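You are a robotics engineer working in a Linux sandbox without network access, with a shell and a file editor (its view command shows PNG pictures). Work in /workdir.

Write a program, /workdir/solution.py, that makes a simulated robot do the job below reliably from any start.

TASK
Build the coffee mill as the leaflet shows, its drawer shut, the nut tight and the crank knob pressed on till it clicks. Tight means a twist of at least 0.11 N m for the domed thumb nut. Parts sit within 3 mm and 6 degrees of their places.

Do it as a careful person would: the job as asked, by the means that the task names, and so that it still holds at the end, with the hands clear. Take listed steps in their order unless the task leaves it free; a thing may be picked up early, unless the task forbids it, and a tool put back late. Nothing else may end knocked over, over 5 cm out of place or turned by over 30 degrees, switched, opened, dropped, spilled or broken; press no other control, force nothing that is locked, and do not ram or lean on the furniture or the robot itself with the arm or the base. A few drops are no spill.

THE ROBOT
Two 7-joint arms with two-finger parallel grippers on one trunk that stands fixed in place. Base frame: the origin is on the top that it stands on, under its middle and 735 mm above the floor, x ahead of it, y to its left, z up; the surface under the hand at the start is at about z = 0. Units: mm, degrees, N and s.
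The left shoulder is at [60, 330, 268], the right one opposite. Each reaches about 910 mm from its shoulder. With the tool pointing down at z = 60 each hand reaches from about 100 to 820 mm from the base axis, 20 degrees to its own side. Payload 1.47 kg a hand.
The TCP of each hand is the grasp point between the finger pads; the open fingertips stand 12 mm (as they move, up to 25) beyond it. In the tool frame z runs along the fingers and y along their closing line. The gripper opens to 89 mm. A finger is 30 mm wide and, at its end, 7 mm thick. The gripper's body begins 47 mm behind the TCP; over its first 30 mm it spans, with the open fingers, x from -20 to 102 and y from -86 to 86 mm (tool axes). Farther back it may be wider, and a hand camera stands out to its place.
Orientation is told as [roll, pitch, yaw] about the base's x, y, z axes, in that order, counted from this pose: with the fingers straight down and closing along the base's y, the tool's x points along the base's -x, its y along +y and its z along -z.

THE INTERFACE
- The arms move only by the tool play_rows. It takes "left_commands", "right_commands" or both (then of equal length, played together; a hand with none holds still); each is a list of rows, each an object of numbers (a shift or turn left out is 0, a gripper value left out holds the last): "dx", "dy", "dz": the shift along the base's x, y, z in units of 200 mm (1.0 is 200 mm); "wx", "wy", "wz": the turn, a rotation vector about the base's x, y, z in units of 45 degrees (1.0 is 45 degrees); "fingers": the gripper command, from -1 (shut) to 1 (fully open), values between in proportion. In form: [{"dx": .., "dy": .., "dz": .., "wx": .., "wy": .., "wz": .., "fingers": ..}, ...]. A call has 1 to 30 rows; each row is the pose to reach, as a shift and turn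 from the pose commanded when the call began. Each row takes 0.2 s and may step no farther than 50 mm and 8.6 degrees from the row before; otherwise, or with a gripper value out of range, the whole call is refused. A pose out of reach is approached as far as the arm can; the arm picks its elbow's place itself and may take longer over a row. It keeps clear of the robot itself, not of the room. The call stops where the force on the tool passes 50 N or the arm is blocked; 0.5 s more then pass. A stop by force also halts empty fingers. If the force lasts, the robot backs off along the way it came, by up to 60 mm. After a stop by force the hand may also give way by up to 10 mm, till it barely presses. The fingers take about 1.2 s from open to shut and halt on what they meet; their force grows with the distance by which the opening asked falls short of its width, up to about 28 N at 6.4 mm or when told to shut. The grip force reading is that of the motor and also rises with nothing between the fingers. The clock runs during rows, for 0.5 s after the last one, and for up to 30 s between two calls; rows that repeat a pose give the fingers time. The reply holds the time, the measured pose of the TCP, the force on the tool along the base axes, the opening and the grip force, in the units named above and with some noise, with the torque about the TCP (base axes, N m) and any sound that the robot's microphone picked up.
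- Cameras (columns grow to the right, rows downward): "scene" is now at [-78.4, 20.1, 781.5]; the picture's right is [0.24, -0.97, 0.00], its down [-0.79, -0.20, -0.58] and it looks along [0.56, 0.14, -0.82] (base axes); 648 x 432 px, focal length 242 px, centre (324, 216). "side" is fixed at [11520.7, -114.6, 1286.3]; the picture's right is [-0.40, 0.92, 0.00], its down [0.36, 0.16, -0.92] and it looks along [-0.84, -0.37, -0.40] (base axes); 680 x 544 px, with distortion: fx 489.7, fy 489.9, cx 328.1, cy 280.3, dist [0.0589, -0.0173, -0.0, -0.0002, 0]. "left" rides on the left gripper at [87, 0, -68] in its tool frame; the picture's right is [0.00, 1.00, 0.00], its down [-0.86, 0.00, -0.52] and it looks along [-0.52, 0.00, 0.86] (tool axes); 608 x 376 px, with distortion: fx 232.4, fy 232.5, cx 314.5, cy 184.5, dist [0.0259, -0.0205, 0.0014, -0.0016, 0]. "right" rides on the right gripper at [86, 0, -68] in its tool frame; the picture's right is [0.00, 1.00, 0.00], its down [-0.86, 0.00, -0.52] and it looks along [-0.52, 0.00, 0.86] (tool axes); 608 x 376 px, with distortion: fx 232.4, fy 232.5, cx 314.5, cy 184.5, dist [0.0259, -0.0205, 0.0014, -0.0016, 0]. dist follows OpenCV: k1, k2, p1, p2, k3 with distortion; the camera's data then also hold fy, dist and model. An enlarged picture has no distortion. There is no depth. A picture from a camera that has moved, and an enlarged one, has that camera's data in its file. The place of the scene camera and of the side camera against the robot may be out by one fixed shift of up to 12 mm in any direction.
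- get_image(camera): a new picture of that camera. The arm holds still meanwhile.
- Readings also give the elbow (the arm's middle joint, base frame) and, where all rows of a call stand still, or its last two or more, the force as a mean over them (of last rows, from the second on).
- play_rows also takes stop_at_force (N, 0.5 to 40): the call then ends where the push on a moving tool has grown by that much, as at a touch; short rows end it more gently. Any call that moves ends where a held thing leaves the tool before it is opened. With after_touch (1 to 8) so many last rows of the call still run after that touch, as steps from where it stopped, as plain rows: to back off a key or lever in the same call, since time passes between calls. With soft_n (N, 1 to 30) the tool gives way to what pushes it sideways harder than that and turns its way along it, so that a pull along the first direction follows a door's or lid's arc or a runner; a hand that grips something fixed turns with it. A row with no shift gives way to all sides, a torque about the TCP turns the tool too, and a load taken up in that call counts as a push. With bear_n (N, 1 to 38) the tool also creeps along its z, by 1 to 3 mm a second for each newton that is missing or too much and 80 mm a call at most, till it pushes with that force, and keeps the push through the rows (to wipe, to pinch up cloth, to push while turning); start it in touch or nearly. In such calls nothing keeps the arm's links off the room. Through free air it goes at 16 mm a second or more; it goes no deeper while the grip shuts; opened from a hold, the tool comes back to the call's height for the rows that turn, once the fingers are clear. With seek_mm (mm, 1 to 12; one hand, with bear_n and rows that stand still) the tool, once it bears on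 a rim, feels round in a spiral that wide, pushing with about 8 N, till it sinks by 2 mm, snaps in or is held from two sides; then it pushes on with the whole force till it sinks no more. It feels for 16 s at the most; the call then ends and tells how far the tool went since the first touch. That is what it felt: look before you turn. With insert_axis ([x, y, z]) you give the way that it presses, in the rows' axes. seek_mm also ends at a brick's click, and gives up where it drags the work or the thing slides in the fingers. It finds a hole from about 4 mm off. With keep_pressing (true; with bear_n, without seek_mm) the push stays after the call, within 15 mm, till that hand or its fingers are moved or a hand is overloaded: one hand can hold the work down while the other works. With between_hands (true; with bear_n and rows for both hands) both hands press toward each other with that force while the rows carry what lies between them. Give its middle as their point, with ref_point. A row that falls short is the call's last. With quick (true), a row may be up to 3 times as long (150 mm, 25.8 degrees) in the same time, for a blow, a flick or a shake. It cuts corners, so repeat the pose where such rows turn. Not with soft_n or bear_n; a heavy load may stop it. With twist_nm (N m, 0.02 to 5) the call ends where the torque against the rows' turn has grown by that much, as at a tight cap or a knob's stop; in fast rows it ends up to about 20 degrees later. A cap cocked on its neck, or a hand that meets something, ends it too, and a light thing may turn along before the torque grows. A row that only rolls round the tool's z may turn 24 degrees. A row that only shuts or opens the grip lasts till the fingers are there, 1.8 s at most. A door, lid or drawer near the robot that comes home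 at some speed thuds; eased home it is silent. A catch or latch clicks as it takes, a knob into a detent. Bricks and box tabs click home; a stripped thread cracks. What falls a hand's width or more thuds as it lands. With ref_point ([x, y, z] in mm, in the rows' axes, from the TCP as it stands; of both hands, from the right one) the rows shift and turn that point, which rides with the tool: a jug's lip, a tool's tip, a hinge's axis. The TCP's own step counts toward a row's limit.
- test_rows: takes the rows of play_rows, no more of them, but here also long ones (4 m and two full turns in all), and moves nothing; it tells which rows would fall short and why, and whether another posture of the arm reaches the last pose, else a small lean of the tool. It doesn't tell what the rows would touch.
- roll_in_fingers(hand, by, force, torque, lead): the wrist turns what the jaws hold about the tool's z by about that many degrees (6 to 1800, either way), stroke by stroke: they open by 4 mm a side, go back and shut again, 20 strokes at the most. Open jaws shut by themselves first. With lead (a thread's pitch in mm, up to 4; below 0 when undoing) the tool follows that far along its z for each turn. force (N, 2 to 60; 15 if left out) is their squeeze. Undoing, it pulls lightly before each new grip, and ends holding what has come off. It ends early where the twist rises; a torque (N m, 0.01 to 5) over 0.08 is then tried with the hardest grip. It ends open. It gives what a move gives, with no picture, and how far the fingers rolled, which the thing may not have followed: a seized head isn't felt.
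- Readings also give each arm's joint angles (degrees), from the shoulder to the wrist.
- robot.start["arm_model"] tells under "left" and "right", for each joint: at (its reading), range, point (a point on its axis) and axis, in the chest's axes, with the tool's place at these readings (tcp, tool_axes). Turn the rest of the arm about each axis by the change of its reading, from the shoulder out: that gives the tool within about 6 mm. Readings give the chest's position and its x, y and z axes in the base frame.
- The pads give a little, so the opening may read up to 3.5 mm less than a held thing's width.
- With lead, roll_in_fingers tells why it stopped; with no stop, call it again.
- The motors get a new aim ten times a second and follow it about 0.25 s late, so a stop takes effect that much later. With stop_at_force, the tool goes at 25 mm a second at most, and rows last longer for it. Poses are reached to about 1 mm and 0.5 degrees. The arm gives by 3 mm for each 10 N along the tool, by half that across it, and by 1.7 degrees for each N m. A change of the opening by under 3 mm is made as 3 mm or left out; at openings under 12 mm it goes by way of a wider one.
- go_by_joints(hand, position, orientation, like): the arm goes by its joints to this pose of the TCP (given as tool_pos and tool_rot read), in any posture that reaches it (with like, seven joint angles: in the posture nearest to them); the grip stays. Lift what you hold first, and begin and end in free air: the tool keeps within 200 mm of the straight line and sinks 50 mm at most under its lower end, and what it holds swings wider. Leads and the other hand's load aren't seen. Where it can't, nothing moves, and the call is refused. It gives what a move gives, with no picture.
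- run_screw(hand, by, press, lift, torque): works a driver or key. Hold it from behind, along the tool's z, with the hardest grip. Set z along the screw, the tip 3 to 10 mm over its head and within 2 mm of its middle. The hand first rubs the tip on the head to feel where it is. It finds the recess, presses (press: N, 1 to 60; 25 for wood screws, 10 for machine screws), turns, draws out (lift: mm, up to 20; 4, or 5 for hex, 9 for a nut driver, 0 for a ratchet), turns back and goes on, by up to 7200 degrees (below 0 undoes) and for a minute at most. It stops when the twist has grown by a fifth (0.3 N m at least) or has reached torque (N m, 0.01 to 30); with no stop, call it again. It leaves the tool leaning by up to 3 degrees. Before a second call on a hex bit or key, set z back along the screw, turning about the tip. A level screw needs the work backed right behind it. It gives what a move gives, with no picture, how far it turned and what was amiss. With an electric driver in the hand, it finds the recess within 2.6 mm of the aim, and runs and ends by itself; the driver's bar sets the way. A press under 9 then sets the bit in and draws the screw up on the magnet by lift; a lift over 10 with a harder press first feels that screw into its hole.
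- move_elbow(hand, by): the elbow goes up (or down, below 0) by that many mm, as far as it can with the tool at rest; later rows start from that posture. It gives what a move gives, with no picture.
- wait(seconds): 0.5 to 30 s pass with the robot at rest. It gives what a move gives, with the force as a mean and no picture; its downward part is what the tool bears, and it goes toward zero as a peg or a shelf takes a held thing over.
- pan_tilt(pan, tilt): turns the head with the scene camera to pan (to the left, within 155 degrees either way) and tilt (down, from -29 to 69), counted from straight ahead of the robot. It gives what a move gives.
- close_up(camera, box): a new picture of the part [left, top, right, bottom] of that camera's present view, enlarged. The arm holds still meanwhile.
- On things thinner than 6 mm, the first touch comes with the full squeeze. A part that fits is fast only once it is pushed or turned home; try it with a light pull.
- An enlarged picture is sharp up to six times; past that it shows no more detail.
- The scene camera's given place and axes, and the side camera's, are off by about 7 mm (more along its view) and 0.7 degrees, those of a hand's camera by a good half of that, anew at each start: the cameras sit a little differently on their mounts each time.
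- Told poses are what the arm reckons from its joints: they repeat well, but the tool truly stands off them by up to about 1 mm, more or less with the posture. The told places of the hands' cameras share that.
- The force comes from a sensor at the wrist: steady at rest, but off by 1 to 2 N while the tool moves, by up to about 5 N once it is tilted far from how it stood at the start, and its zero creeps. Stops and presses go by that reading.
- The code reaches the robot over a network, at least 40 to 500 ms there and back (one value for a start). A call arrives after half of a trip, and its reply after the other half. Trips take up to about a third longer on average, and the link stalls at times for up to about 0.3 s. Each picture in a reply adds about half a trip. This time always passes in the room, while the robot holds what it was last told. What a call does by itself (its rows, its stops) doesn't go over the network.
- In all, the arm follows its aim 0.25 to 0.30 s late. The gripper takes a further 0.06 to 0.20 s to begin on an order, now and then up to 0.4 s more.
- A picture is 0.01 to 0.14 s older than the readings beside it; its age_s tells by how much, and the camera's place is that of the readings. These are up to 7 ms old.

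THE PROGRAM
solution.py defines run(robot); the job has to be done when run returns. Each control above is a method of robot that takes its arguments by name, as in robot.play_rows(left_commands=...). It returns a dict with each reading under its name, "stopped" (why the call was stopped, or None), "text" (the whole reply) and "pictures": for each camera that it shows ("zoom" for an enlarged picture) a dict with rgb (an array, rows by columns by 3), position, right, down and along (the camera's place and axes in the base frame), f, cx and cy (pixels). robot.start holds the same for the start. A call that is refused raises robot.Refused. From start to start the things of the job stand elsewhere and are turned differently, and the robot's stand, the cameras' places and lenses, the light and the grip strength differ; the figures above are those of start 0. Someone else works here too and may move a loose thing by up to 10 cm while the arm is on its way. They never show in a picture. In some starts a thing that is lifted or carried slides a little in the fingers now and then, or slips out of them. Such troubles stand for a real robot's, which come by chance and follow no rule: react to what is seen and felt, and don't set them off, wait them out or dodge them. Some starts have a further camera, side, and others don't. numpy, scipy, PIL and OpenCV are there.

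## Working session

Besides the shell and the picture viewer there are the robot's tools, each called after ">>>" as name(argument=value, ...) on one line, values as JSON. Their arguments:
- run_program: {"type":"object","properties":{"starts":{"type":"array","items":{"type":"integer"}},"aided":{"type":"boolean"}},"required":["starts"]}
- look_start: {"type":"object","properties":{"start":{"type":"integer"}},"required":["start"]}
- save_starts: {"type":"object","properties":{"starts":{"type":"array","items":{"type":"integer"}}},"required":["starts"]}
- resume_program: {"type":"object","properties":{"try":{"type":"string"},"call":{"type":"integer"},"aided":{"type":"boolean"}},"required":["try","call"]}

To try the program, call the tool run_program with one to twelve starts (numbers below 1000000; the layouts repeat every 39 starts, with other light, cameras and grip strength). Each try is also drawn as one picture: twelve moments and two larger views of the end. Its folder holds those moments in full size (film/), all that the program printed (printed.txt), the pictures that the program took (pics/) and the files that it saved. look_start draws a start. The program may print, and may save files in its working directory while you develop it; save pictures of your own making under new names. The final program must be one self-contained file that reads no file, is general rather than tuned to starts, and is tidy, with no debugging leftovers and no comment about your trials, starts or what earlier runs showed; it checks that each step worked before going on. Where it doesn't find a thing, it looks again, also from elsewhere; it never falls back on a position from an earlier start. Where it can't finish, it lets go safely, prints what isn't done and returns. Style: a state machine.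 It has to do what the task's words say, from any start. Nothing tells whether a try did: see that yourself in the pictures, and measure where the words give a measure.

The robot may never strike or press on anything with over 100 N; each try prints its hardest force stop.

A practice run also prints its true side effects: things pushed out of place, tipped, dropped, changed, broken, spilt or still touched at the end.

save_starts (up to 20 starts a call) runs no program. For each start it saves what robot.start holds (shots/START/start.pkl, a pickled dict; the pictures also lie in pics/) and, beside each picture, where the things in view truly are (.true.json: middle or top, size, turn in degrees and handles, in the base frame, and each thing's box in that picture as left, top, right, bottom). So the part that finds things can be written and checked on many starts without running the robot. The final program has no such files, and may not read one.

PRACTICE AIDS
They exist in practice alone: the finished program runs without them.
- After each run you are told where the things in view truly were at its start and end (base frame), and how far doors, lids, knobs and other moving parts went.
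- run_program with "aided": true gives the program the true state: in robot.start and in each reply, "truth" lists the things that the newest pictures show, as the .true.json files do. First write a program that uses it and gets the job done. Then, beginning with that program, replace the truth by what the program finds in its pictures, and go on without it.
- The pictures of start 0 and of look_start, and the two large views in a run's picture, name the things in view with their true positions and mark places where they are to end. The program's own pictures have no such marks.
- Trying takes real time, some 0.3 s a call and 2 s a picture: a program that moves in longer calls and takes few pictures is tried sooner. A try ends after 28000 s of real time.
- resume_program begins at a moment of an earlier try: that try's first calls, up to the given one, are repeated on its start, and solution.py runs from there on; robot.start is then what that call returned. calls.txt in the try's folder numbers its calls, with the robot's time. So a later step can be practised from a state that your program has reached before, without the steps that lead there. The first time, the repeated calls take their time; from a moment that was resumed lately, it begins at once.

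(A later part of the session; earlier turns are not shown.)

```bash
cd /workdir && ls && wc -l src/*.py && cat runs/053_start654/calls.txt | head -80 && cat runs/053_start654/printed.txt
```

```text
__pycache__
data
dev
pics
runs
shots
solution.py
src
start0
tools_truth.py
   114 src/a_base.py
   173 src/b_arm.py
   140 src/c_shapes.py
   187 src/d_kit.py
   168 src/e_plan.py
   297 src/f_vision.py
   195 src/g_grasp.py
   255 src/h_look.py
   614 src/i_job.py
  2143 total
1 0.9 s play_rows
2 4.5 s go_by_joints
3 5.4 s play_rows
4 9.1 s go_by_joints
5 10.5 s pan_tilt
6 10.7 s get_image
7 17.6 s go_by_joints
8 19.3 s play_rows
9 20.5 s wait
10 20.7 s close_up
11 23.0 s wait
12 23.2 s close_up
13 28.2 s go_by_joints
14 29.4 s wait
15 29.8 s close_up
16 32.2 s play_rows
17 33.4 s wait
18 33.6 s close_up
19 36.1 s go_by_joints
20 37.3 s wait
21 37.5 s close_up
22 40.0 s go_by_joints
23 41.2 s wait
24 41.4 s close_up
25 73.5 s go_by_joints
26 74.7 s wait
27 74.8 s close_up
28 106.1 s wait
29 106.3 s close_up
30 108.6 s wait
31 108.8 s close_up
32 111.1 s wait
33 111.3 s close_up
34 113.6 s wait
35 113.8 s close_up
36 119.3 s go_by_joints
37 120.5 s wait
38 120.7 s close_up
39 126.2 s wait
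40 126.4 s close_up
41 128.5 s wait
42 128.7 s close_up
43 131.1 s wait
44 131.2 s close_up
45 133.6 s wait
46 133.8 s close_up
47 139.1 s go_by_joints
48 140.3 s wait
49 140.5 s close_up
50 171.8 s wait
51 172.0 s close_up
52 174.0 s wait
53 174.2 s close_up
54 176.3 s wait
55 176.5 s close_up
56 178.5 s wait
57 178.7 s close_up
58 180.9 s wait
59 181.1 s close_up
60 183.9 s wait
61 184.1 s close_up
62 186.8 s wait
63 187.0 s close_up
64 192.8 s go_by_joints
65 194.0 s wait
66 194.2 s close_up
67 202.4 s wait
68 202.6 s close_up
69 204.6 s wait
70 204.8 s close_up
71 206.8 s wait
72 207.0 s close_up
73 209.0 s wait
74 209.2 s close_up
75 211.2 s wait
76 211.4 s close_up
77 213.3 s wait
78 213.5 s close_up
79 215.5 s wait
80 215.7 s close_up
PICK: a pose was out of reach
PICK: a pose was out of reach
PICK: a pose was out of reach
PICK: a pose was out of reach
PICK: a pose was out of reach
PICK: a pose was out of reach
PICK: a pose was out of reach
PICK: a pose was out of reach
PICK: a pose was out of reach
PICK: a pose was out of reach
PICK: a pose was out of reach
Not done: put in the drawer; shut the drawer; set in the spindle; put on the cone burr; put on the ring burr; put on the hopper; put on the lid; put on the setting ring; put on the crank; put on the nut; tighten the nut; put on the knob; click the knob home; see that the drawer is still shut; turn the crank as the leaflet shows
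```

```bash
cd /workdir && cat src/a_base.py src/b_arm.py
```

```text
"""Builds the coffee mill of the leaflet with the nearer arm and its hand camera; the other arm helps."""
import itertools
from collections import Counter
from contextlib import suppress
from dataclasses import dataclass
from enum import Enum, auto
from functools import cache, cached_property

import cv2
import numpy as np
from scipy import sparse
from scipy.spatial.transform import Rotation

# ---------------------------------------------------------------- poses (4 x 4, mm and degrees)

X, Y, Z = np.eye(3)
TOOL_DOWN = np.diag([-1.0, 1.0, -1.0, 1.0])


class Trouble(Exception):
    """A step did not work; the state machine looks again and decides what to do."""


class Slipped(Trouble):
    """The held part has left the fingers."""


class Twisted(Trouble):
    """The held part has taken another attitude in the fingers."""


class Refused(Trouble):
    """The robot would not make a move."""


class CaseMoved(Trouble):
    """The case is not where it was."""


def frame(at=(0, 0, 0), turn=(0, 0, 0)):
    pose = np.eye(4)
    pose[:3, :3] = Rotation.from_rotvec(np.array(turn, float), degrees=True).as_matrix()
    pose[:3, 3] = at
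    return pose


def spun(turn):
    return frame(turn=turn)


def over(axis, *angles):
    return [spun(angle * axis) for angle in angles]


def turned_about(pose, point, turn):
    return frame(point, turn) @ frame(-np.array(point)) @ pose


def placed(pose, at):
    pose = pose.copy()
    pose[:3, 3] = at
    return pose


def shifted(pose, by):
    return placed(pose, pose[:3, 3] + by)


def inverse(pose):
    return np.linalg.inv(pose)


def carry(pose, points):
    return np.asarray(points, float) @ np.swapaxes(pose[..., :3, :3], -1, -2) + (
        pose[:3, 3] if pose.ndim == 2 else pose[:, None, :3, 3])


def turn_between(start, end):
    return Rotation.from_matrix(end[..., :3, :3] @ np.swapaxes(start[..., :3, :3], -1, -2)).as_rotvec(degrees=True)


def blend(start, end, share):
    turned = spun(share * turn_between(start, end)) @ start
    return placed(turned, start[:3, 3] + share * (end[:3, 3] - start[:3, 3]))


def norm(vectors):
    return np.linalg.norm(vectors, axis=-1)


def unit(vectors):
    return vectors / (norm(vectors)[..., None] + 1e-12)


def heading(vector):
    return np.degrees(np.arctan2(vector[..., 1], vector[..., 0]))


def wrapped(angle, period=360):
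    return (angle + period / 2) % period - period / 2


def from_vertical(direction):
    return np.degrees(np.arccos(np.clip(unit(direction)[..., 2], -1, 1)))


def pointing_down(yaw, tilt=0.0, roll=0.0):
    """Tool axes. A positive tilt lowers the hand camera, a roll lowers one finger."""
    return spun(yaw * Z) @ spun(-tilt * Y) @ spun(roll * X) @ TOOL_DOWN


def line(start, end, step=45.0, turn_step=8.0):
    count = int(max(norm(end[:3, 3] - start[:3, 3]) / step, norm(turn_between(start, end)) / turn_step)) + 1
    return [blend(start, end, (i + 1) / count) for i in range(count)]


# ---------------------------------------------------------------- the arm

FULL_GAP = 89.0
CAMERA_IN_TOOL = np.array([[0, -0.8565, -0.5162, 86.7], [1, 0, 0, 0], [0, -0.5162, 0.8565, -68], [0, 0, 0, 1]])


def finger_reach(gap):
    """How far the fingertips stand beyond the TCP at this opening."""
    return np.sqrt(55 ** 2 - (gap / 2 - 9) ** 2) - 30.04


class Chain:
    """Kinematics of one arm, for many postures at once."""

    def __init__(self, model, chest):
        self.zero = np.array(model['at'])
        self.limits = np.array(model['range']).T
        self.points = np.array(model['point']) + chest
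        self.axes = unit(np.array(model['axis']))
        self.tool = frame(np.array(model['tcp']) + chest, Rotation.from_matrix(
            np.array(model['tool_axes']).T).as_rotvec(degrees=True))
        self.shoulder = self.points[0]

    def forward(self, joints):
        """Tool poses, and a point on and the direction of each joint's axis."""
        moved = np.tile(np.eye(4), (len(joints), 1, 1))
        points, axes = [], []
        for point, axis, angle in zip(self.points, self.axes, np.radians(joints - self.zero).T):
            points.append(moved[:, :3, :3] @ point + moved[:, :3, 3])
            axes.append(moved[:, :3, :3] @ axis)
            cross = np.cross(np.eye(3), axis)
            link = np.tile(np.eye(4), (len(joints), 1, 1))
            sin, cos = np.sin(angle)[:, None, None], np.cos(angle)[:, None, None]
            link[:, :3, :3] += sin * cross + (1 - cos) * (cross @ cross)
            link[:, :3, 3] = point - link[:, :3, :3] @ point
            moved = moved @ link
        return moved @ self.tool, np.stack(points, 1), np.stack(axes, 1)

    def solve(self, targets, joints, rounds=30):
        """Joint angles near the given ones, with the elbow's swing kept, and whether they reach the targets."""
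        joints = np.array(joints, float)
        for _ in range(rounds):
            tools, points, axes = self.forward(joints)
            miss = np.hstack([targets[:, :3, 3] - tools[:, :3, 3], 3.5 * turn_between(tools, targets)])
            if np.abs(miss).max() < 0.05:
                break
            rates = np.concatenate([np.cross(axes, tools[:, None, :3, 3] - points), 200 * axes], 2)
            rates[:, 2] = 0
            pull = np.linalg.solve(np.swapaxes(rates, 1, 2) @ rates + 30 * np.eye(6), miss[..., None])
            change = np.degrees(rates @ pull)[..., 0]
            joints += change * np.minimum(1, 25 / (np.abs(change).max(1, keepdims=True) + 1e-9))
            joints[:, :6] = np.clip(joints[:, :6], *self.limits[:, :6])
        return joints, np.abs(miss).max(1) < 0.5

    def upright(self, targets):
        """The postures with the elbow up and the wrist unflipped."""
        joints = np.tile([0.0, 10, 0, 100, 0, 70, 0], (len(targets), 1))
        wrist = targets[:, :3, 3] - 247 * targets[:, :3, 2] - self.shoulder
        joints[:, 0] = heading(wrist) * self.axes[0, 2]
        tools, _, axes = self.forward(joints)
        joints[:, 6] = (turn_between(tools, targets) * axes[:, 6]).sum(1)
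        joints, reached = self.solve(targets, joints)
        joints[:, 6] = wrapped(joints[:, 6])
        return joints, reached

    def slack(self, joints):
        """Degrees left to the nearest joint limit or to a stretched elbow or wrist."""
        to_limit = np.minimum(joints - self.limits[0], self.limits[1] - joints).min(1)
        return np.minimum(to_limit, np.minimum(joints[:, 3] - 22, joints[:, 5] - 10))


class Arm:
    """One arm, moved by absolute poses. `goal` follows the pose that was last commanded. `load` names the part that it
    holds, at `load_pose` in the tool frame and with the opening `load_gap`."""

    def __init__(self, robot, side):
        self.robot, self.side = robot, side
        self.load = self.load_pose = self.load_gap = None
        self.chain = Chain(robot.start['arm_model'][side], np.array(robot.start['chest position']))
        self.read(robot.start)
        self.goal = self.pose

    def read(self, reply):
        angles = Rotation.from_euler('xyz', reply[self.side + '_tool_rot'], degrees=True)
        self.pose = frame(reply[self.side + '_tool_pos'], angles.as_rotvec(degrees=True)) @ TOOL_DOWN
        self.joints = np.array(reply[self.side + '_joint angles'])
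        self.gap = reply[self.side + '_finger_gap']
        self.text = reply['text']

    def call(self, control, **arguments):
        try:
            reply = getattr(self.robot, control)(**arguments)
        except self.robot.Refused as refusal:
            raise Refused(f'{control} was refused: {refusal}')
        self.read(reply)
        stopped = reply['stopped'] or ''
        if self.load and self.gap < self.load_gap - 5:
            self.read(self.robot.wait(seconds=2))
        if self.load and ('left the tool' in stopped or self.gap < min(self.load_gap / 2, 2.5)):
            self.goal = self.pose
            raise Slipped(f'the {self.load} slipped out of the fingers')
        if self.load and abs(self.gap - self.load_gap) > 5:
            self.goal, self.load_gap = self.pose, self.gap
            raise Twisted(f'the {self.load} twisted in the fingers')
        return stopped

    def give_up_goal(self, reason):
        self.goal = self.pose
        raise Trouble(reason)

    def play(self, poses, gap=None, **options):
        """Runs through the poses; tells whether a touch or a twist ended that early."""
        for first in range(0, len(poses), 30):
            batch, rows = poses[first:first + 30], []
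            for pose in batch:
                values = np.r_[(pose[:3, 3] - self.goal[:3, 3]) / 200, turn_between(self.goal, pose) / 45]
                rows.append(dict(zip(('dx', 'dy', 'dz', 'wx', 'wy', 'wz'), values.tolist())))
                if gap is not None:
                    rows[-1]['fingers'] = float(np.clip(2 * gap / FULL_GAP - 1, -1, 1))
            stopped = self.call('play_rows', **{self.side + '_commands': rows}, **options)
            if 'as much as was asked' in stopped:
                way = [pose for ends in zip([self.goal] + batch, batch) for pose in line(*ends, 0.2, 0.2)]
                self.goal = min(way, key=self.distance_to)
                return True
            if 'left the tool' in stopped:
                self.goal = self.pose
                return self.move(poses[-1], gap=gap, **options)
            if stopped:
                self.give_up_goal(stopped)
            self.goal = batch[-1]
            if 'out of reach' in self.text and self.distance_to(self.goal) > 3:
                self.give_up_goal('a pose was out of reach')
        return False

    def distance_to(self, pose):
        return norm(pose[:3, 3] - self.pose[:3, 3]) + norm(turn_between(self.pose, pose))

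    def move(self, *targets, step=45.0, **options):
        poses = [pose for ends in zip((self.goal,) + targets, targets) for pose in line(*ends, step)]
        return self.play(poses, **options)

    def feel(self, target, force, step=4.0):
        """Goes toward the target; tells whether something was touched on the way."""
        return self.move(target, step=step, stop_at_force=force)

    def settle(self, target, swing=1.6):
        """Arrives with a fading shake, which frees the joints from their friction."""
        way = target[:3, 3] - self.chain.shoulder
        across = unit(np.cross(Z, way))
        shake = swing * (across + np.cross(across, Z) + 0.6 * Z)
        poses = [shifted(target, share * shake) for share in (1, -0.8, 0.55, -0.3, 0)]
        self.play(line(self.goal, poses[0]) + poses[1:])

    def grip(self, gap):
        self.play([self.goal], gap)

    def rest(self):
        self.call('wait', seconds=0.5)

    def roll(self, by, **options):
        """Turns what lies between the fingers, stroke by stroke."""
        self.call('roll_in_fingers', hand=self.side, by=by, **options)
        self.goal = self.pose

    def swing(self, target, joints):
        angles = Rotation.from_matrix((spun(0.01 * (X + Y)) @ target @ TOOL_DOWN)[:3, :3]).as_euler('xyz', degrees=True)
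        stopped = self.call('go_by_joints', hand=self.side, position=target[:3, 3].tolist(),
                            orientation=angles.tolist(), like=joints.tolist())
        if stopped or self.distance_to(target) > 5:
            self.give_up_goal(stopped or 'a pose was out of reach')
        self.goal = target
```

```bash
cd /workdir && cat src/e_plan.py src/g_grasp.py
```

```text
# ---------------------------------------------------------------- free ways

AMPLE_ROOM = 45.0
STAND_OFF = 65.0


def tightness(room, least, penalty):
    return np.where(room > least, np.maximum(10 - room, 0) ** 2 / 8, penalty)


class Bench(dict):
    """The poses of the things that are known to stand on the table, by name."""

    def room(self, centres, radii, names=None):
        """The distance from each set of balls to the nearest of the named things, or of all."""
        radii = np.broadcast_to(radii, centres.shape[:-1])
        room = np.full(radii.shape, AMPLE_ROOM)
        for name in self.keys() if names is None else self.keys() & set(names):
            shape, local = SHAPES[name], carry(inverse(self[name]), centres)
            near = box_distance(local - shape.middle, shape.half) - radii < room
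            room[near] = np.minimum(room[near], shape.distance(local[near]) - radii[near])
        return room.min(-1)

    def sight(self, eyes, point, names=None):
        """How far the lines from the eyes to the point pass from the things."""
        return self.room(eyes[:, None] + np.linspace(0, 0.88, 30)[:, None] * (point - eyes)[:, None], 0.0, names)


def cheapest_way(cost, start, end):
    """The cells of the cheapest way across a grid, after the first; none if it is barred."""
    cell = np.arange(cost.size).reshape(cost.shape)
    pairs = ((cell[:-1], cell[1:], 1.0), (cell[:, :-1], cell[:, 1:], 0.8),
             (cell[:-1, :-1], cell[1:, 1:], 1.3), (cell[:-1, 1:], cell[1:, :-1], 1.3))
    first, second = (np.concatenate([pair[i].ravel() for pair in pairs]) for i in (0, 1))
    lengths = np.concatenate([np.full(pair[0].size, pair[2]) for pair in pairs])
    graph = sparse.csr_matrix((lengths * (cost.flat[first] + cost.flat[second]), (first, second)), (cost.size,) * 2)
    total, before = sparse.csgraph.dijkstra(graph, False, cell[end], return_predecessors=True)
    way = [cell[start]]
    while np.isfinite(total[way[-1]]) and way[-1] != cell[end]:
        way.append(before[way[-1]])
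    return way[1:]


class Hand(Arm):
    """An arm that finds its way among the things."""

    def __init__(self, robot, side, bench):
        super().__init__(robot, side)
        self.bench = bench

    def hand_room(self, poses, gaps, names=None):
        return self.bench.room(*hand_balls(poses, gaps), names)

    def arm_room(self, joints, reached):
        _, points, axes = self.chain.forward(joints)
        elbow, wrist, flange = points[:, 3], points[:, 4], points[:, 6]
        forearm = axes[:, 4] * ((elbow - wrist) * axes[:, 4]).sum(1, keepdims=True)
        centres = [wrist + share * forearm for share in np.linspace(0, 1, 8)]
        centres += [elbow, flange, flange + 60 * axes[:, 6]]
        room = self.bench.room(np.stack(centres, 1), 58.0)
        return np.where(reached & (self.chain.slack(joints) > 4), room, -np.inf)

    def strain(self, poses):
        """What it costs the arm to reach each pose; infinite where it cannot."""
        joints, reached = self.chain.upright(poses)
        room, slack = self.arm_room(joints, reached), self.chain.slack(joints)
        cost = np.maximum(25 - slack, 0) ** 2 / 20 + np.maximum(30 - room, 0) / 3 + np.abs(joints[:, 6]) / 60
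        return np.where(room > 5, cost, np.inf)

    def toll(self, joints, reached=True):
        """What passing each posture costs. A load is kept low and over the board, where a fall does least harm."""
        poses = self.chain.forward(joints)[0]
        room = np.minimum(self.hand_room(poses, self.gap), self.arm_room(joints, reached))
        wanted, risk = 40, 0
        if self.load:
            room = np.minimum(room, self.bench.room(carry(poses @ self.load_pose, SHAPES[self.load].skin), 3.0))
            beyond = box_distance(carry(inverse(self.bench['board']), poses[:, :3, 3])[:, :2], BOARD_HALF - 60)
            wanted, risk = 22, poses[:, 2, 3] / 40 * (1 + np.maximum(beyond, 0) / 20)
        return np.where(room > 0, 1 + risk + np.maximum(wanted - room, 0) ** 2 / 4, np.inf)

    def route(self, origin, target):
        """The postures along a free way to the target, found among all heights over the direct swing."""
        (first, last), _ = self.chain.upright(np.array([origin, target]))
        fine = self.chain.forward(np.linspace(first, last, 21))[0]
        shift, turn = norm(np.diff(fine[:, :2, 3], axis=0)).max(), norm(turn_between(fine[:-1], fine[1:])).max()
        count = 20 * max(shift / 28, turn / 7.5)
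        swing = np.linspace(first, last, int(count) + 2)
        ends = origin[2, 3], target[2, 3]
        levels = np.union1d(np.arange(min(ends), max(*ends, 440) + 1, 20), ends)
        poses = np.repeat(self.chain.forward(swing)[0], len(levels), 0)
        poses[:, 2, 3] = np.tile(levels, len(swing))
        joints, reached = self.chain.solve(poses, np.repeat(swing, len(levels), 0))
        toll = self.toll(joints, reached).reshape(len(swing), -1)
        start, end = (0, np.searchsorted(levels, ends[0])), (-1, np.searchsorted(levels, ends[1]))
        toll[start] = toll[end] = 1
        return joints[cheapest_way(toll, start, end)]

    def follow(self, way, target):
        """Goes along the way in as few joint moves as are no worse than it."""
        tolls = self.toll(way)
        while len(way):
            for count in range(len(way), 0, -1):
                short = self.toll(np.linspace(self.joints, way[count - 1], 2 * count + 1)[2:])
                if short.max() <= 1.3 * tolls[:count].max() + 2 and short.mean() <= 1.15 * tolls[:count].mean() + 1:
                    break
            poses = list(self.chain.forward(way[:count])[0])
            if count == len(way):
                poses[-1] = target
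            if self.distance_to(poses[-1]) < 60:
                self.move(poses[-1], step=25)
            else:
                try:
                    self.swing(poses[-1], way[count - 1])
                except Refused:
                    self.move(*poses)
            way, tolls = way[count:], tolls[count:]

    def travel(self, *choices):
        """Goes to the first of the poses to which there is a free way; if it is hemmed in, it first steps aside."""
        steps = [-self.goal[:3, 2]] + [spin[:3, 0] + 0.2 * Z for spin in over(Z, *range(0, 360, 45))]
        lanes = [np.array(line(self.goal, shifted(self.goal, 80 * step), 10)) for step in steps]
        tolls = np.array([self.toll(*self.chain.upright(lane)).sum() for lane in lanes])
        for lane in [[]] + [list(lanes[i]) for i in np.argsort(tolls)[:3] if np.isfinite(tolls[i])]:
            for target in choices:
                way = self.route([self.goal, *lane][-1], target)
                if len(way):
                    self.play(lane)
                    return self.follow(way, target)
        raise Trouble('no free way was found')

    def face(self, point, distance, direction):
        """Goes to where the camera sees the point from that far, looking along the direction as nearly as it can."""
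        poses = np.array([pointing_down(yaw, tilt) for yaw in range(0, 360, 15) for tilt in range(-50, 91, 10)])
        in_tool = CAMERA_IN_TOOL[:3, 3] + distance * np.array([-np.sin(0.3), 0, np.cos(0.3)])
        poses[:, :3, 3] = point - poses[:, :3, :3] @ in_tool
        eyes = (poses @ CAMERA_IN_TOOL)[:, :3, 3]
        cost = 60 * norm(unit(point - eyes) - unit(np.array(direction, float))) + 3 * self.strain(poses)
        cost += 3 * np.maximum(12 - self.bench.sight(eyes, point, ['easel']), 0)
        cost[self.hand_room(poses, self.gap) < 25] = np.inf
        self.travel(*(poses[i] for i in np.argsort(cost)[:8] if np.isfinite(cost[i])))

    def choose(self, poses, gaps, names=None, costs=0.0):
        """The pose that is easiest to reach and keeps the hand clear of the named things, also at the stand-off."""
        costs = costs + self.strain(poses) + self.strain(poses @ frame(-STAND_OFF * Z)) / 2
        for back in (0, STAND_OFF / 2, STAND_OFF):
            costs += tightness(self.hand_room(poses @ frame(-back * Z), gaps, names), 1.0, np.inf)
        if not np.isfinite(costs).any():
            raise Trouble('there is no room for the hand')
        return poses[costs.argmin()]

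    def lifted(self, pose):
        """The lowest tool pose straight above this one where the load is as clear of things as the hand allows."""
        poses = np.array([shifted(pose, height * Z) for height in range(20, 160, 10)])
        room = self.bench.room(carry(poses @ self.load_pose, SHAPES[self.load].skin), 0.0)
        is_free = np.cumprod((self.hand_room(poses, self.gap) > 1) & (room > -3))
        return poses[np.argmax(np.where(is_free, np.minimum(room, 8), -np.inf))]

    def park(self):
        """Goes up and out to its own side, where it hides nothing."""
        outward = np.sign(self.chain.shoulder[1])
        pose = placed(pointing_down(180 + 20 * outward), self.chain.shoulder + (300, 110 * outward, 150))
        if 'case' in self.bench:
            self.travel(pose)
        else:
            self.move(placed(self.goal, np.r_[self.goal[:2, 3], max(self.goal[2, 3], 400)]))
            self.swing(pose, self.chain.upright(pose[None])[0][0])


# ---------------------------------------------------------------- grasps

FINE_SPINS = np.array(over(Z, *np.arange(0, 360, 7.5)))
SPINS = FINE_SPINS[::2]
BLOCKED = 100.0
MOST_TILT = 97.0


@dataclass
class Grasps:
    """Tool poses in a part's frame, each with the part's width there, the opening on the way in, and a cost."""
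    poses: np.ndarray
    widths: np.ndarray
    openings: np.ndarray
    costs: np.ndarray

    def __getitem__(self, chosen):
        return Grasps(self.poses[chosen], self.widths[chosen], self.openings[chosen], self.costs[chosen])


def slanted_holds(shape):
    """Holds for a small round part that lies on its side, at a slant to its axis or along it."""
    for roll in (-70, -20, 20, 70, 90):
        across = spun(roll * X)[:3, 1]
        extent = (shape.corners - shape.middle) @ across
        at = shape.middle + across * (extent.max() + extent.min()) / 2
        yield Hold(at, np.ptp(extent), 7, roll=roll, cost=20, is_firm=False)


@cache
def grasps(name, firmly):
    """All the ways to take the part in which the hand touches it with the pads only."""
    part, found = PARTS[name], []
    holds = part.holds + (list(slanted_holds(part.shape)) if name in ('cone', 'ring burr', 'knob') else [])
    for held in (held for held in holds if held.is_firm or not firmly):
        tilts = [tilt for tilt in range(-180, 180, 10) if held.tilts[0] <= abs(tilt) <= held.tilts[1]]
        for tilt, offset, shallower, spare in itertools.product(tilts, held.offsets, held.shortfalls, (20, 10)):
            depth = held.depth - shallower
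            if depth >= 2:
                pose = held.pose @ spun(tilt * Y) @ frame((offset, 0, depth - finger_reach(held.width)))
                cost = held.cost + (offset / 5) ** 2 + 1.5 * shallower + 0.4 * (20 - spare)
                found.append((pose, held.width, min(held.width + spare, FULL_GAP - 1), cost))
    found, alone = Grasps(*map(np.array, zip(*found))), Bench({name: np.eye(4)})
    for error in ((2, 0, 0), (-2, 0, 0), (2.5, 0, -4), (-2.5, 0, -4)):
        found = found[alone.room(*hand_balls(found.poses @ frame(error), found.widths + 5)) > -0.5]
    for back in (0, 15, 30):
        found = found[alone.room(*hand_balls(found.poses @ frame(-back * Z), found.openings)) > 1]
    return found


@dataclass
class Plan:
    """`hand` takes `name` at `origin`, with the tool at `grasp` in the part's frame, and lets it go at `place`, on
    the mill or aside."""
    hand: Hand
    name: str
    origin: np.ndarray
    grasp: np.ndarray
    width: float
    opening: float
    place: np.ndarray
    lift: float
    blockers: list
    is_final: bool
    setbacks: int = 0


class Planner:
    """Finds a grasp that suits both where a part lies and where it is to go. It shuns the tool poses in `failed`."""

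    def __init__(self, hand, built):
        self.hand, self.bench, self.built = hand, hand.bench, built
        self.failed = []

    def loose(self, but=None):
        return [name for name in PARTS if name in self.bench and name != but and name not in self.built]

    def access_room(self, tools, held, names):
        """The hand's clearance as it comes in open and shuts, or opens and leaves."""
        stages = [(tools, held.widths)] + [(tools @ frame(-back * Z), held.openings) for back in (0, 15, 35, STAND_OFF)]
        return np.min([self.hand.hand_room(poses, gaps, names) for poses, gaps in stages], 0)

    def access_cost(self, name, tools, held):
        slant = from_vertical(tools[:, :3, :3] @ (CAMERA_IN_TOOL[:3, 3] - 20 * Z))
        cost = held.costs + (from_vertical(-tools[:, :3, 2]) / 22) ** 2 + (np.maximum(slant - 45, 0) / 8) ** 2
        for tool in self.failed:
            cosines = np.abs([tools[:, :3, axis] @ tool[:3, axis] for axis in (1, 2)])
            closing, slope = np.degrees(np.arccos(cosines.clip(0, 1)))
            cost += 30 * (norm(tools[:, :3, 3] - tool[:3, 3]) + closing + 0.4 * slope < 25)
        cost[from_vertical(-tools[:, :3, 2]) > MOST_TILT] = np.inf
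        fixed = self.bench.keys() - {name, *GROUND, *self.loose(name)}
        checks = [lambda i: np.where(self.hand.hand_room(tools[i], held.widths[i], GROUND) > 1, 0, np.inf),
                  lambda i: np.where(self.hand.hand_room(tools[i], held.openings[i], GROUND) > 1, 0, np.inf),
                  lambda i: tightness(self.access_room(tools[i], held[i], fixed), 1.0, np.inf),
                  lambda i: self.hand.strain(tools[i]),
                  lambda i: self.hand.strain(tools[i] @ frame(-STAND_OFF * Z)) / 2,
                  lambda i: tightness(self.access_room(tools[i], held[i], self.loose(name)), 2.0, BLOCKED)]
        for check in checks:
            alive = np.isfinite(cost)
            if alive.any():
                cost[alive] += check(alive)
        return cost

    def picks(self, name, firmly):
        """The grasps that the arm can make where the part lies, and the best turn of each round the part's axis."""
        found, pose = grasps(name, firmly), self.bench[name]
        spins = FINE_SPINS if PARTS[name].is_round else SPINS[:1]
        tools = pose @ spins @ found.poses[:, None]
        steep = (tools[..., 2, 2] < -0.45) & (np.abs(tools[..., 2, 1]) < (0.25 if PARTS[name].is_round else 0.6))
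        cost = np.full(steep.shape, np.inf)
        cost[steep] = self.access_cost(name, tools[steep], found[np.nonzero(steep)[0]])
        alive = np.isfinite(cost)
        if alive.any():
            eyes = (tools[alive] @ frame(-STAND_OFF * Z) @ CAMERA_IN_TOOL)[:, :3, 3]
            sight = self.bench.sight(eyes, carry(pose, SHAPES[name].middle), self.bench.keys() - {name, *GROUND})
            cost[alive] += 2 * np.maximum(10 - sight, 0)
        best = [i for i in np.argsort(cost.min(1)) if alive[i].any()][:150]
        return Grasps(found.poses, found.widths, found.openings, cost.min(1))[best], spins[cost.argmin(1)][best]

    def plan(self, name, places, lifts, costs, is_final):
        """The cheapest plan that ends at one of the places, or None."""
        found, spins = self.picks(name, is_final)
        best, least = None, np.inf
        for first in range(0, len(spins), 10):
            if found.costs[first] < least:
                some, where = grid(np.arange(first, min(first + 10, len(spins))), np.arange(len(places))).T
                total = self.access_cost(name, places[where] @ found.poses[some], found[some]) + costs[where]
                if total.min() < least:
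                    best, least = (some[total.argmin()], where[total.argmin()]), total.min()
        if best is None:
            return None
        held, spin, place = found[[best[0]]], spins[best[0]], places[best[1]]
        tools = np.array([self.bench[name] @ spin, place]) @ held.poses[0]
        blockers = [other for other in self.loose(name)
                    if self.access_room(tools, held, [other]).min() < 2 or self.lies_on(other, name)]
        return Plan(self.hand, name, self.bench[name], spin @ held.poses[0], held.widths[0], held.openings[0],
                    place @ inverse(spin), lifts[best[1]], blockers, is_final)

    def cut_off(self):
        """The loose parts that the arm could hardly reach past the finished mill."""
        self.bench['finished mill'] = self.bench['case']
        far = [name for name in self.loose('spindle')
               if norm((middle_of(name, self.bench[name]) - self.hand.chain.shoulder)[:2]) > 740]
        names = [name for name in far if not (self.picks(name, False)[0].costs % BLOCKED < 60).any()]
        del self.bench['finished mill']
        return names

    def lies_on(self, upper, name):
        skin = carry(self.bench[name], SHAPES[name].skin)
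        return self.bench.room(skin + 6 * Z, 0.0, [upper]) < min(self.bench.room(skin, 0.0, [upper]), 0) - 1.5

    def drawer_lane(self):
        seat = PARTS['drawer'].seat
        lane = grid(np.linspace(-24, 24, 5), np.arange(-seat.arrive - 30, -10, 12), [10])
        return carry(self.bench['case'] @ seat.pose, lane)

    def to_mill(self, name, home):
        """The plan to bring the part to its home, or to as near as it may be let go."""
        seat, spins = PARTS[name].seat, SPINS if PARTS[name].is_round else SPINS[:1]
        lifts = np.arange(seat.let_go[0], seat.let_go[1] + 1, 7)
        places = np.array([home @ frame(lift * seat.back) @ spin for spin in spins for lift in lifts])
        lifts = np.tile(lifts, len(spins))
        plan = self.plan(name, places, lifts, seat.lift_cost * (lifts - lifts[0]), True)
        if plan and name == 'drawer':
            lane = self.drawer_lane()
            plan.blockers += [other for other in self.loose(name) if self.bench.room(lane, 20.0, [other]) < 0]
        if plan and name == 'spindle':
            plan.blockers += self.cut_off()
        return plan

    def free_spots(self, name):
        """Spots on the board with room all round the part, within easy reach and near to where it is."""
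        shape = SHAPES[name]
        spots = carry(self.bench['board'], grid(np.arange(-320, 321, 20), np.arange(-220, 21, 20), [10]))
        room = np.min([SHAPES[other].distance(carry(inverse(self.bench[other]), spots))
                       for other in self.bench.keys() - set(GROUND)], 0) - norm(shape.half[:2])
        if 'drawer' not in self.built:
            room = np.minimum(room, norm(spots[:, None] - self.drawer_lane()).min(1) - norm(shape.half[:2]) - 15)
        cost = 4 * np.maximum(45 - room, 0) + np.abs(norm((spots - self.hand.chain.shoulder)[:, :2]) - 470) / 2
        cost += norm(spots - self.bench.get(name, self.hand.pose)[:3, 3]) / 3
        return spots[np.argsort(cost)[:2]]

    def places_aside(self, name):
        """Free poses on the board, and what they cost: the usual attitude least."""
        part = PARTS[name]
        places = [resting(part.shape, spin @ attitude, spot, BOARD_HEIGHT)
                  for spot in self.free_spots(name) for attitude in part.attitudes for spin in SPINS[::2]]
        return np.array(places), np.array([0.5 * norm(turn_between(part.attitudes[0], attitude))
                                           for _ in range(2) for attitude in part.attitudes for _ in SPINS[::2]])

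    def aside(self, name):
        places, costs = self.places_aside(name)
        return self.plan(name, places, np.zeros(len(places)), costs, False)
```

```bash
cd /workdir && sed -n 1,330p src/i_job.py
```

```text
# ---------------------------------------------------------------- the job

class State(Enum):
    FIND_BOARD = auto()
    FIND_CASE = auto()
    SURVEY = auto()
    CHOOSE = auto()
    LOCATE = auto()
    REVIEW = auto()
    PLAN = auto()
    PICK = auto()
    SET_ASIDE = auto()
    ALIGN = auto()
    INSERT = auto()
    CHECK = auto()
    SHUT = auto()
    TIGHTEN = auto()
    CLICK = auto()
    AIM = auto()
    RECOVER = auto()
    FINISH = auto()


STEPS = {'put in the drawer': 'drawer', 'shut the drawer': State.SHUT, 'set in the spindle': 'spindle',
         'put on the cone burr': 'cone', 'put on the ring burr': 'ring burr', 'put on the hopper': 'hopper',
         'put on the lid': 'lid', 'put on the setting ring': 'setting ring', 'put on the crank': 'crank',
         'put on the nut': 'nut', 'tighten the nut': State.TIGHTEN, 'put on the knob': 'knob',
         'click the knob home': State.CLICK, 'see that the drawer is still shut': State.SHUT,
         'turn the crank as the leaflet shows': State.AIM}
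MOST_ATTEMPTS = 10
STATIONS = [(x, -120, 0) for x in (-255, 0, 255)]
FAR_STATIONS = [(-330, 60, 0), (330, 60, 0), (-130, -300, 0), (130, -300, 0), (-400, -260, 0), (400, -260, 0)]
SLANTS = [(0, 0.8, -1), (0.8, 0.3, -1), (-0.8, 0.3, -1)]
PECKS = [(0, 0), (1, 0), (-1, 0), (0, 0.9), (0, -0.9), (2, 0), (-2, 0), (1.2, 1.1), (-1.2, -1.1), (1.2, -1.1),
         (-1.2, 1.1), (3.2, 0), (-3.2, 0), (0, 1.9), (0, -1.9), (2.5, 1.2), (2.5, -1.2)]
TWIST = 0.17
THREAD_DEPTH = 6.0
CLICKED_HEIGHT = 43.7
SPINDLE_PLAY = 0.8


class Job:
    """The state machine. Each state has a method of its name, which returns the next state."""

    def __init__(self, robot):
        self.robot, self.bench = robot, Bench(table=np.eye(4))
        self.hands = [Hand(robot, side, self.bench) for side in ('left', 'right')]
        self.hand, self.builder, self.helper = self.hands[0], *self.hands
        self.task = self.part = self.trouble = self.trouble_spot = None
        self.todo, self.tries, self.is_surveyed = list(STEPS), Counter(), False
        self.built, self.last_seen, self.exits = {}, {}, {}
        self.eyes = {hand: Eye(hand) for hand in self.hands}
        self.planners = {hand: Planner(hand, self.built) for hand in self.hands}

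    def run(self, state=State.FIND_BOARD):
        while state:
            try:
                state = getattr(self, state.name.lower())()
            except Trouble as trouble:
                self.trouble, self.trouble_spot = trouble, self.hand.pose[:3, 3] * (1, 1, 0)
                print(f'{state.name}: {trouble}')
                state = None if state is State.FINISH else self.again(State.RECOVER)
        print('Not done: ' + '; '.join(self.todo) if self.todo else 'The coffee mill is built.')

    @property
    def attempts(self):
        """How often the present step has been begun anew."""
        return self.tries[self.todo[0]]

    @property
    def eye(self):
        return self.eyes[self.hand]

    def use(self, hand):
        """Makes this the working hand, and takes the other one out of its way."""
        if hand is not self.hand:
            self.hand.park()
            self.hand = hand
            if not self.eye.is_calibrated:
                self.eye.calibrate()

    def again(self, state):
        """Counts one more attempt at the present step; gives the state, or FINISH after too many."""
        self.tries[self.todo[0]] += 1
        return state if self.attempts <= MOST_ATTEMPTS else State.FINISH

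    # ------------------------------------------------------------ what is known

    def place_case(self, pose):
        self.bench.update({name: pose @ on_case for name, on_case in self.built.items()}, case=pose)

    def fix(self, name, pose):
        """Notes a part as built in."""
        self.bench[name], self.built[name] = pose, inverse(self.bench['case']) @ pose

    def forget(self, name):
        if name in self.bench:
            self.last_seen[name] = middle_of(name, self.bench.pop(name))
        self.built.pop(name, None)

    def home(self, name):
        """Where the part belongs. The crank goes on pointing at the robot, where the other hand can hold it."""
        pose = self.bench['case'] @ PARTS[name].seat.pose
        if name == 'crank':
            return placed(spun(180 * Z), pose[:3, 3])
        if name == 'knob':
            return self.bench['crank'] @ inverse(PARTS['crank'].seat.pose) @ PARTS[name].seat.pose
        return pose

    def least_agreement(self):
        """What a measurement of the part has to reach to be trusted; the more attempts have failed, the less."""
        return max(PARTS[self.part].clarity - 0.1 * (self.attempts // 3), 0.45)

    def see_case(self):
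        """Measures the case from where the hand is, if it shows from there."""
        if self.eye.sees_case():
            pose, agreement = self.eye.case(8, 4)
            if agreement < 0.5:
                raise CaseMoved('the case is not where it was')
            self.place_case(pose)

    def see_spindle(self):
        pose, agreement = self.eye.spindle(self.home('spindle'), 6.5)
        if agreement < 0.4:
            raise Trouble('the spindle is not seen in the case')
        self.fix('spindle', pose)

    def level_crank(self):
        return placed(spun(heading(self.bench['crank'][:3, 0]) * Z), self.home('crank')[:3, 3])

    def see_crank(self):
        """Measures the crank on the spindle, and moves what rides on it along."""
        for turn in (9, 180):
            pose, agreement = self.eye.crank(self.level_crank(), turn, 'tighten the nut' in self.todo)
            if agreement > 0.5:
                self.turn_crank(pose)
                return
        raise Trouble('the crank is not seen on the spindle')

    def turn_crank(self, pose):
        change = pose @ inverse(self.bench['crank'])
        for name in self.built.keys() & {'crank', 'nut', 'knob'}:
            self.fix(name, change @ self.bench[name])

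    def view_mill(self, point, distance, direction):
        """Looks at this point of the case's frame, along this direction of it."""
        case = self.bench['case']
        self.hand.face(carry(case, point), distance, case[:3, :3] @ direction)
        self.see_case()

    def view_crank(self):
        self.view_mill(SPINDLE_TIP + 70 * Z, 240, (0.1 * np.sin(self.attempts), 0.15, -1))
        self.see_crank()

    def see_seated(self, name, sunk=0.0):
        """Looks at a part on the mill, from up to three sides. Gives how far it stands out of its home, or None."""
        seat = PARTS[name].seat
        middle = carry(inverse(self.bench['case']), middle_of(name, self.home(name)))
        for x, y in ((0, 1), (0.8, 0.6), (-0.8, 0.6)):
            self.view_mill(middle + 50 * seat.is_level * seat.back, 230, (x, y, -1.2 if seat.is_level else -0.55))
            home = shifted(self.home(name), -sunk * Z)
            pose, agreement = self.eye.seated(name, home)
            if agreement > 0.62:
                self.fix(name, pose)
                return carry(inverse(home), pose[:3, 3]) @ seat.back
        return None

    # ------------------------------------------------------------ moves in tight places

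    def reach_in(self, hand, pose, gap, slack=2.0):
        """Goes from the stand-off to the pose, with the fingers open and ready to stop at a touch."""
        self.exits[hand] = pose @ frame(-STAND_OFF * Z)
        hand.move(self.exits[hand], gap=gap)
        if hand.feel(pose, 5, 5) and norm(hand.pose[:3, 3] - pose[:3, 3]) > slack:
            raise Trouble('the fingers met something on their way in')

    def let_go(self, hand, gap):
        hand.load = None
        hand.grip(gap)
        self.exits[hand] = hand.goal @ frame(-STAND_OFF * Z)
        self.back_out(hand)

    def back_out(self, hand):
        if hand in self.exits:
            hand.move(self.exits.pop(hand), step=25)

    def from_above(self, point, gap, names, turn=0.0):
        """The best upright tool pose with the fingertips at this point, that can also roll on by `turn`."""
        poses = np.array([placed(pointing_down(yaw), point + finger_reach(gap) * Z) for yaw in range(0, 360, 10)])
        joints, _ = self.hand.chain.upright(poses)
        return self.hand.choose(poses, gap + 14, names, np.abs(joints[:, 6] - turn / 2) / 10)

    # ------------------------------------------------------------ states that look

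    def find_board(self):
        for hand in self.hands:
            hand.park()
        for pan, tilt in ((0, 53), (20, 48), (-20, 48), (0, 62), (0, 40)):
            self.robot.pan_tilt(pan=pan, tilt=tilt)
            data = self.robot.get_image(camera='scene')['pictures']['scene']
            pose = np.eye(4)
            pose[:3] = np.column_stack([data[key] for key in ('right', 'down', 'along', 'position')])
            board, match = find_board(Picture(data, pose))
            if match > 0.3:
                self.bench.update({name: board @ on_board for name, on_board in ON_BOARD.items()})
                self.builder, self.helper = self.hands[::1 if self.bench['case'][1, 3] > 0 else -1]
                self.hand = self.builder
                return State.FIND_CASE
        raise Trouble('the board is not in view')

    def find_case(self):
        for direction in ((0, 0.3, -1), (0.5, 0.3, -1), (-0.5, 0.3, -1)):
            case = self.bench['case']
            self.hand.face(carry(case, CASE_HEIGHT * Z), 330, case[:3, :3] @ direction)
            if not self.eye.is_calibrated and not self.eye.calibrate():
                continue
            for reach, turn in ((30, 6), (120, 44)):
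                pose, agreement = self.eye.case(reach, turn)
                if agreement > 0.55:
                    self.place_case(pose)
                    return State.CHOOSE if self.is_surveyed else State.SURVEY
        raise CaseMoved('the case was not found')

    def survey(self):
        """Measures the board from close by, and finds the loose parts."""
        for point in carry(self.bench['board'], STATIONS[::2]):
            board, agreement = self.eye.board(point)
            if agreement > 0.65:
                self.bench.update({name: board @ on_board for name, on_board in ON_BOARD.items() if name != 'case'})
                break
        else:
            raise Trouble('the rim of the board is not seen')
        self.last_seen = self.eye.survey([self.eye.overview(point) for point in carry(self.bench['board'], STATIONS)])
        self.is_surveyed = True
        return State.CHOOSE

    def locate(self):
        """Looks for one part, in any attitude: first where it was last seen, then everywhere."""
        name, board, is_thorough = self.part, self.bench['board'], self.attempts > 2
        self.use(self.builder)
        self.forget(name)
        near = self.last_seen.pop(name, self.bench['case'][:3, 3]) * (1, 1, 0)
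        usual, far = ([(at, -Z, is_thorough) for at in sorted(carry(board, group), key=lambda at: norm(at - near))]
                      for group in (STATIONS, FAR_STATIONS))
        slanted = [(near, board[:3, :3] @ direction, True) for direction in SLANTS]
        best, most = None, 0.55
        for look in [(near, -Z, False)] * (not is_thorough) + [(near, -Z, True)] + usual + slanted + far:
            with suppress(Trouble):
                pose, agreement = self.eye.find(name, *look)
                if agreement > most:
                    best, most = pose, agreement
            if most > (PARTS[name].clarity + 0.74) / 2:
                break
        if best is None:
            self.tries[self.todo[0]] += 2
            raise Trouble(f'the {name} was not found')
        self.bench[name] = best
        return State.PLAN

    def review(self):
        """Sees whether the loose parts round the spot of a mishap still lie where they were."""
        near = [name for name in self.planners[self.hand].loose()
                if norm(middle_of(name, self.bench[name]) - self.trouble_spot) < 220]
        if near:
            with suppress(Trouble):
                self.hand.face(self.trouble_spot, VIEW_HEIGHT, -Z)
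        for name in near:
            if self.eye.loose(name, self.bench[name], 5)[1] < 0.5:
                self.forget(name)
        return State.CHOOSE

    # ------------------------------------------------------------ states that move a part

    def choose(self):
        self.use(self.builder)
        if not self.todo:
            return State.FINISH
        step = STEPS[self.todo[0]]
        return step if isinstance(step, State) else State.PLAN

    def step_done(self):
        print('Done:', self.todo.pop(0))
        return State.CHOOSE

    def plan(self):
        """Takes the next part to the mill if it can; else it first moves that part, or one that is in the way.
        What lies beyond the builder's reach is fetched by the helper."""
        self.part = name = STEPS[self.todo[0]]
        if name in self.built:
            return State.CHECK
        for self.part in (name, *self.last_seen):
            if self.part not in self.bench:
                return State.LOCATE
        planner, fetcher, tried = self.planners[self.builder], self.planners[self.helper], {name}
        self.task = planner.to_mill(name, self.home(name)) or planner.aside(name) or fetcher.aside(name)
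        while self.task and set(self.task.blockers) - tried:
            blocker = next(other for other in self.task.blockers if other not in tried)
            tried.add(blocker)
            self.task = planner.aside(blocker) or self.task
        if not self.task:
            self.forget(name)
            raise Trouble(f'no grasp was found for the {name}')
        self.part = self.task.name
        self.use(self.task.hand)
        return State.PICK

    def pick(self):
        hand, task, name = self.hand, self.task, self.part
        planned = self.bench[name] @ task.grasp
        hand.grip(task.opening)
        hand.travel(planned @ frame(-STAND_OFF * Z))
        pose, agreement = self.eye.loose(name, self.bench[name], 8)
        if agreement < self.least_agreement():
            self.forget(name)
            raise Trouble(f'the {name} is not as it was seen')
        if PARTS[name].is_round:
            pose = pose @ spun(turn_between(pose, self.bench[name]) @ pose[:3, 2] * Z)
        self.bench[name], grasp = pose, pose @ task.grasp
        if norm(grasp[:3, 3] - planned[:3, 3]) > 10 or norm(turn_between(planned, grasp)) > 8:
            raise Trouble(f'the {name} lies otherwise than it seemed')
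        self.forget(name)
        self.planners[hand].failed.append(grasp)
        self.reach_in(hand, grasp, task.opening)
        hand.settle(grasp, 1.0)
        hand.grip(0)
        if not max(0.45 * task.width, task.width - (5 if task.is_final else 15)) < hand.gap < task.width + 3:
            raise Trouble(f'the fingers closed to {hand.gap} mm on the {name}')
        self.planners[hand].failed.pop()
```

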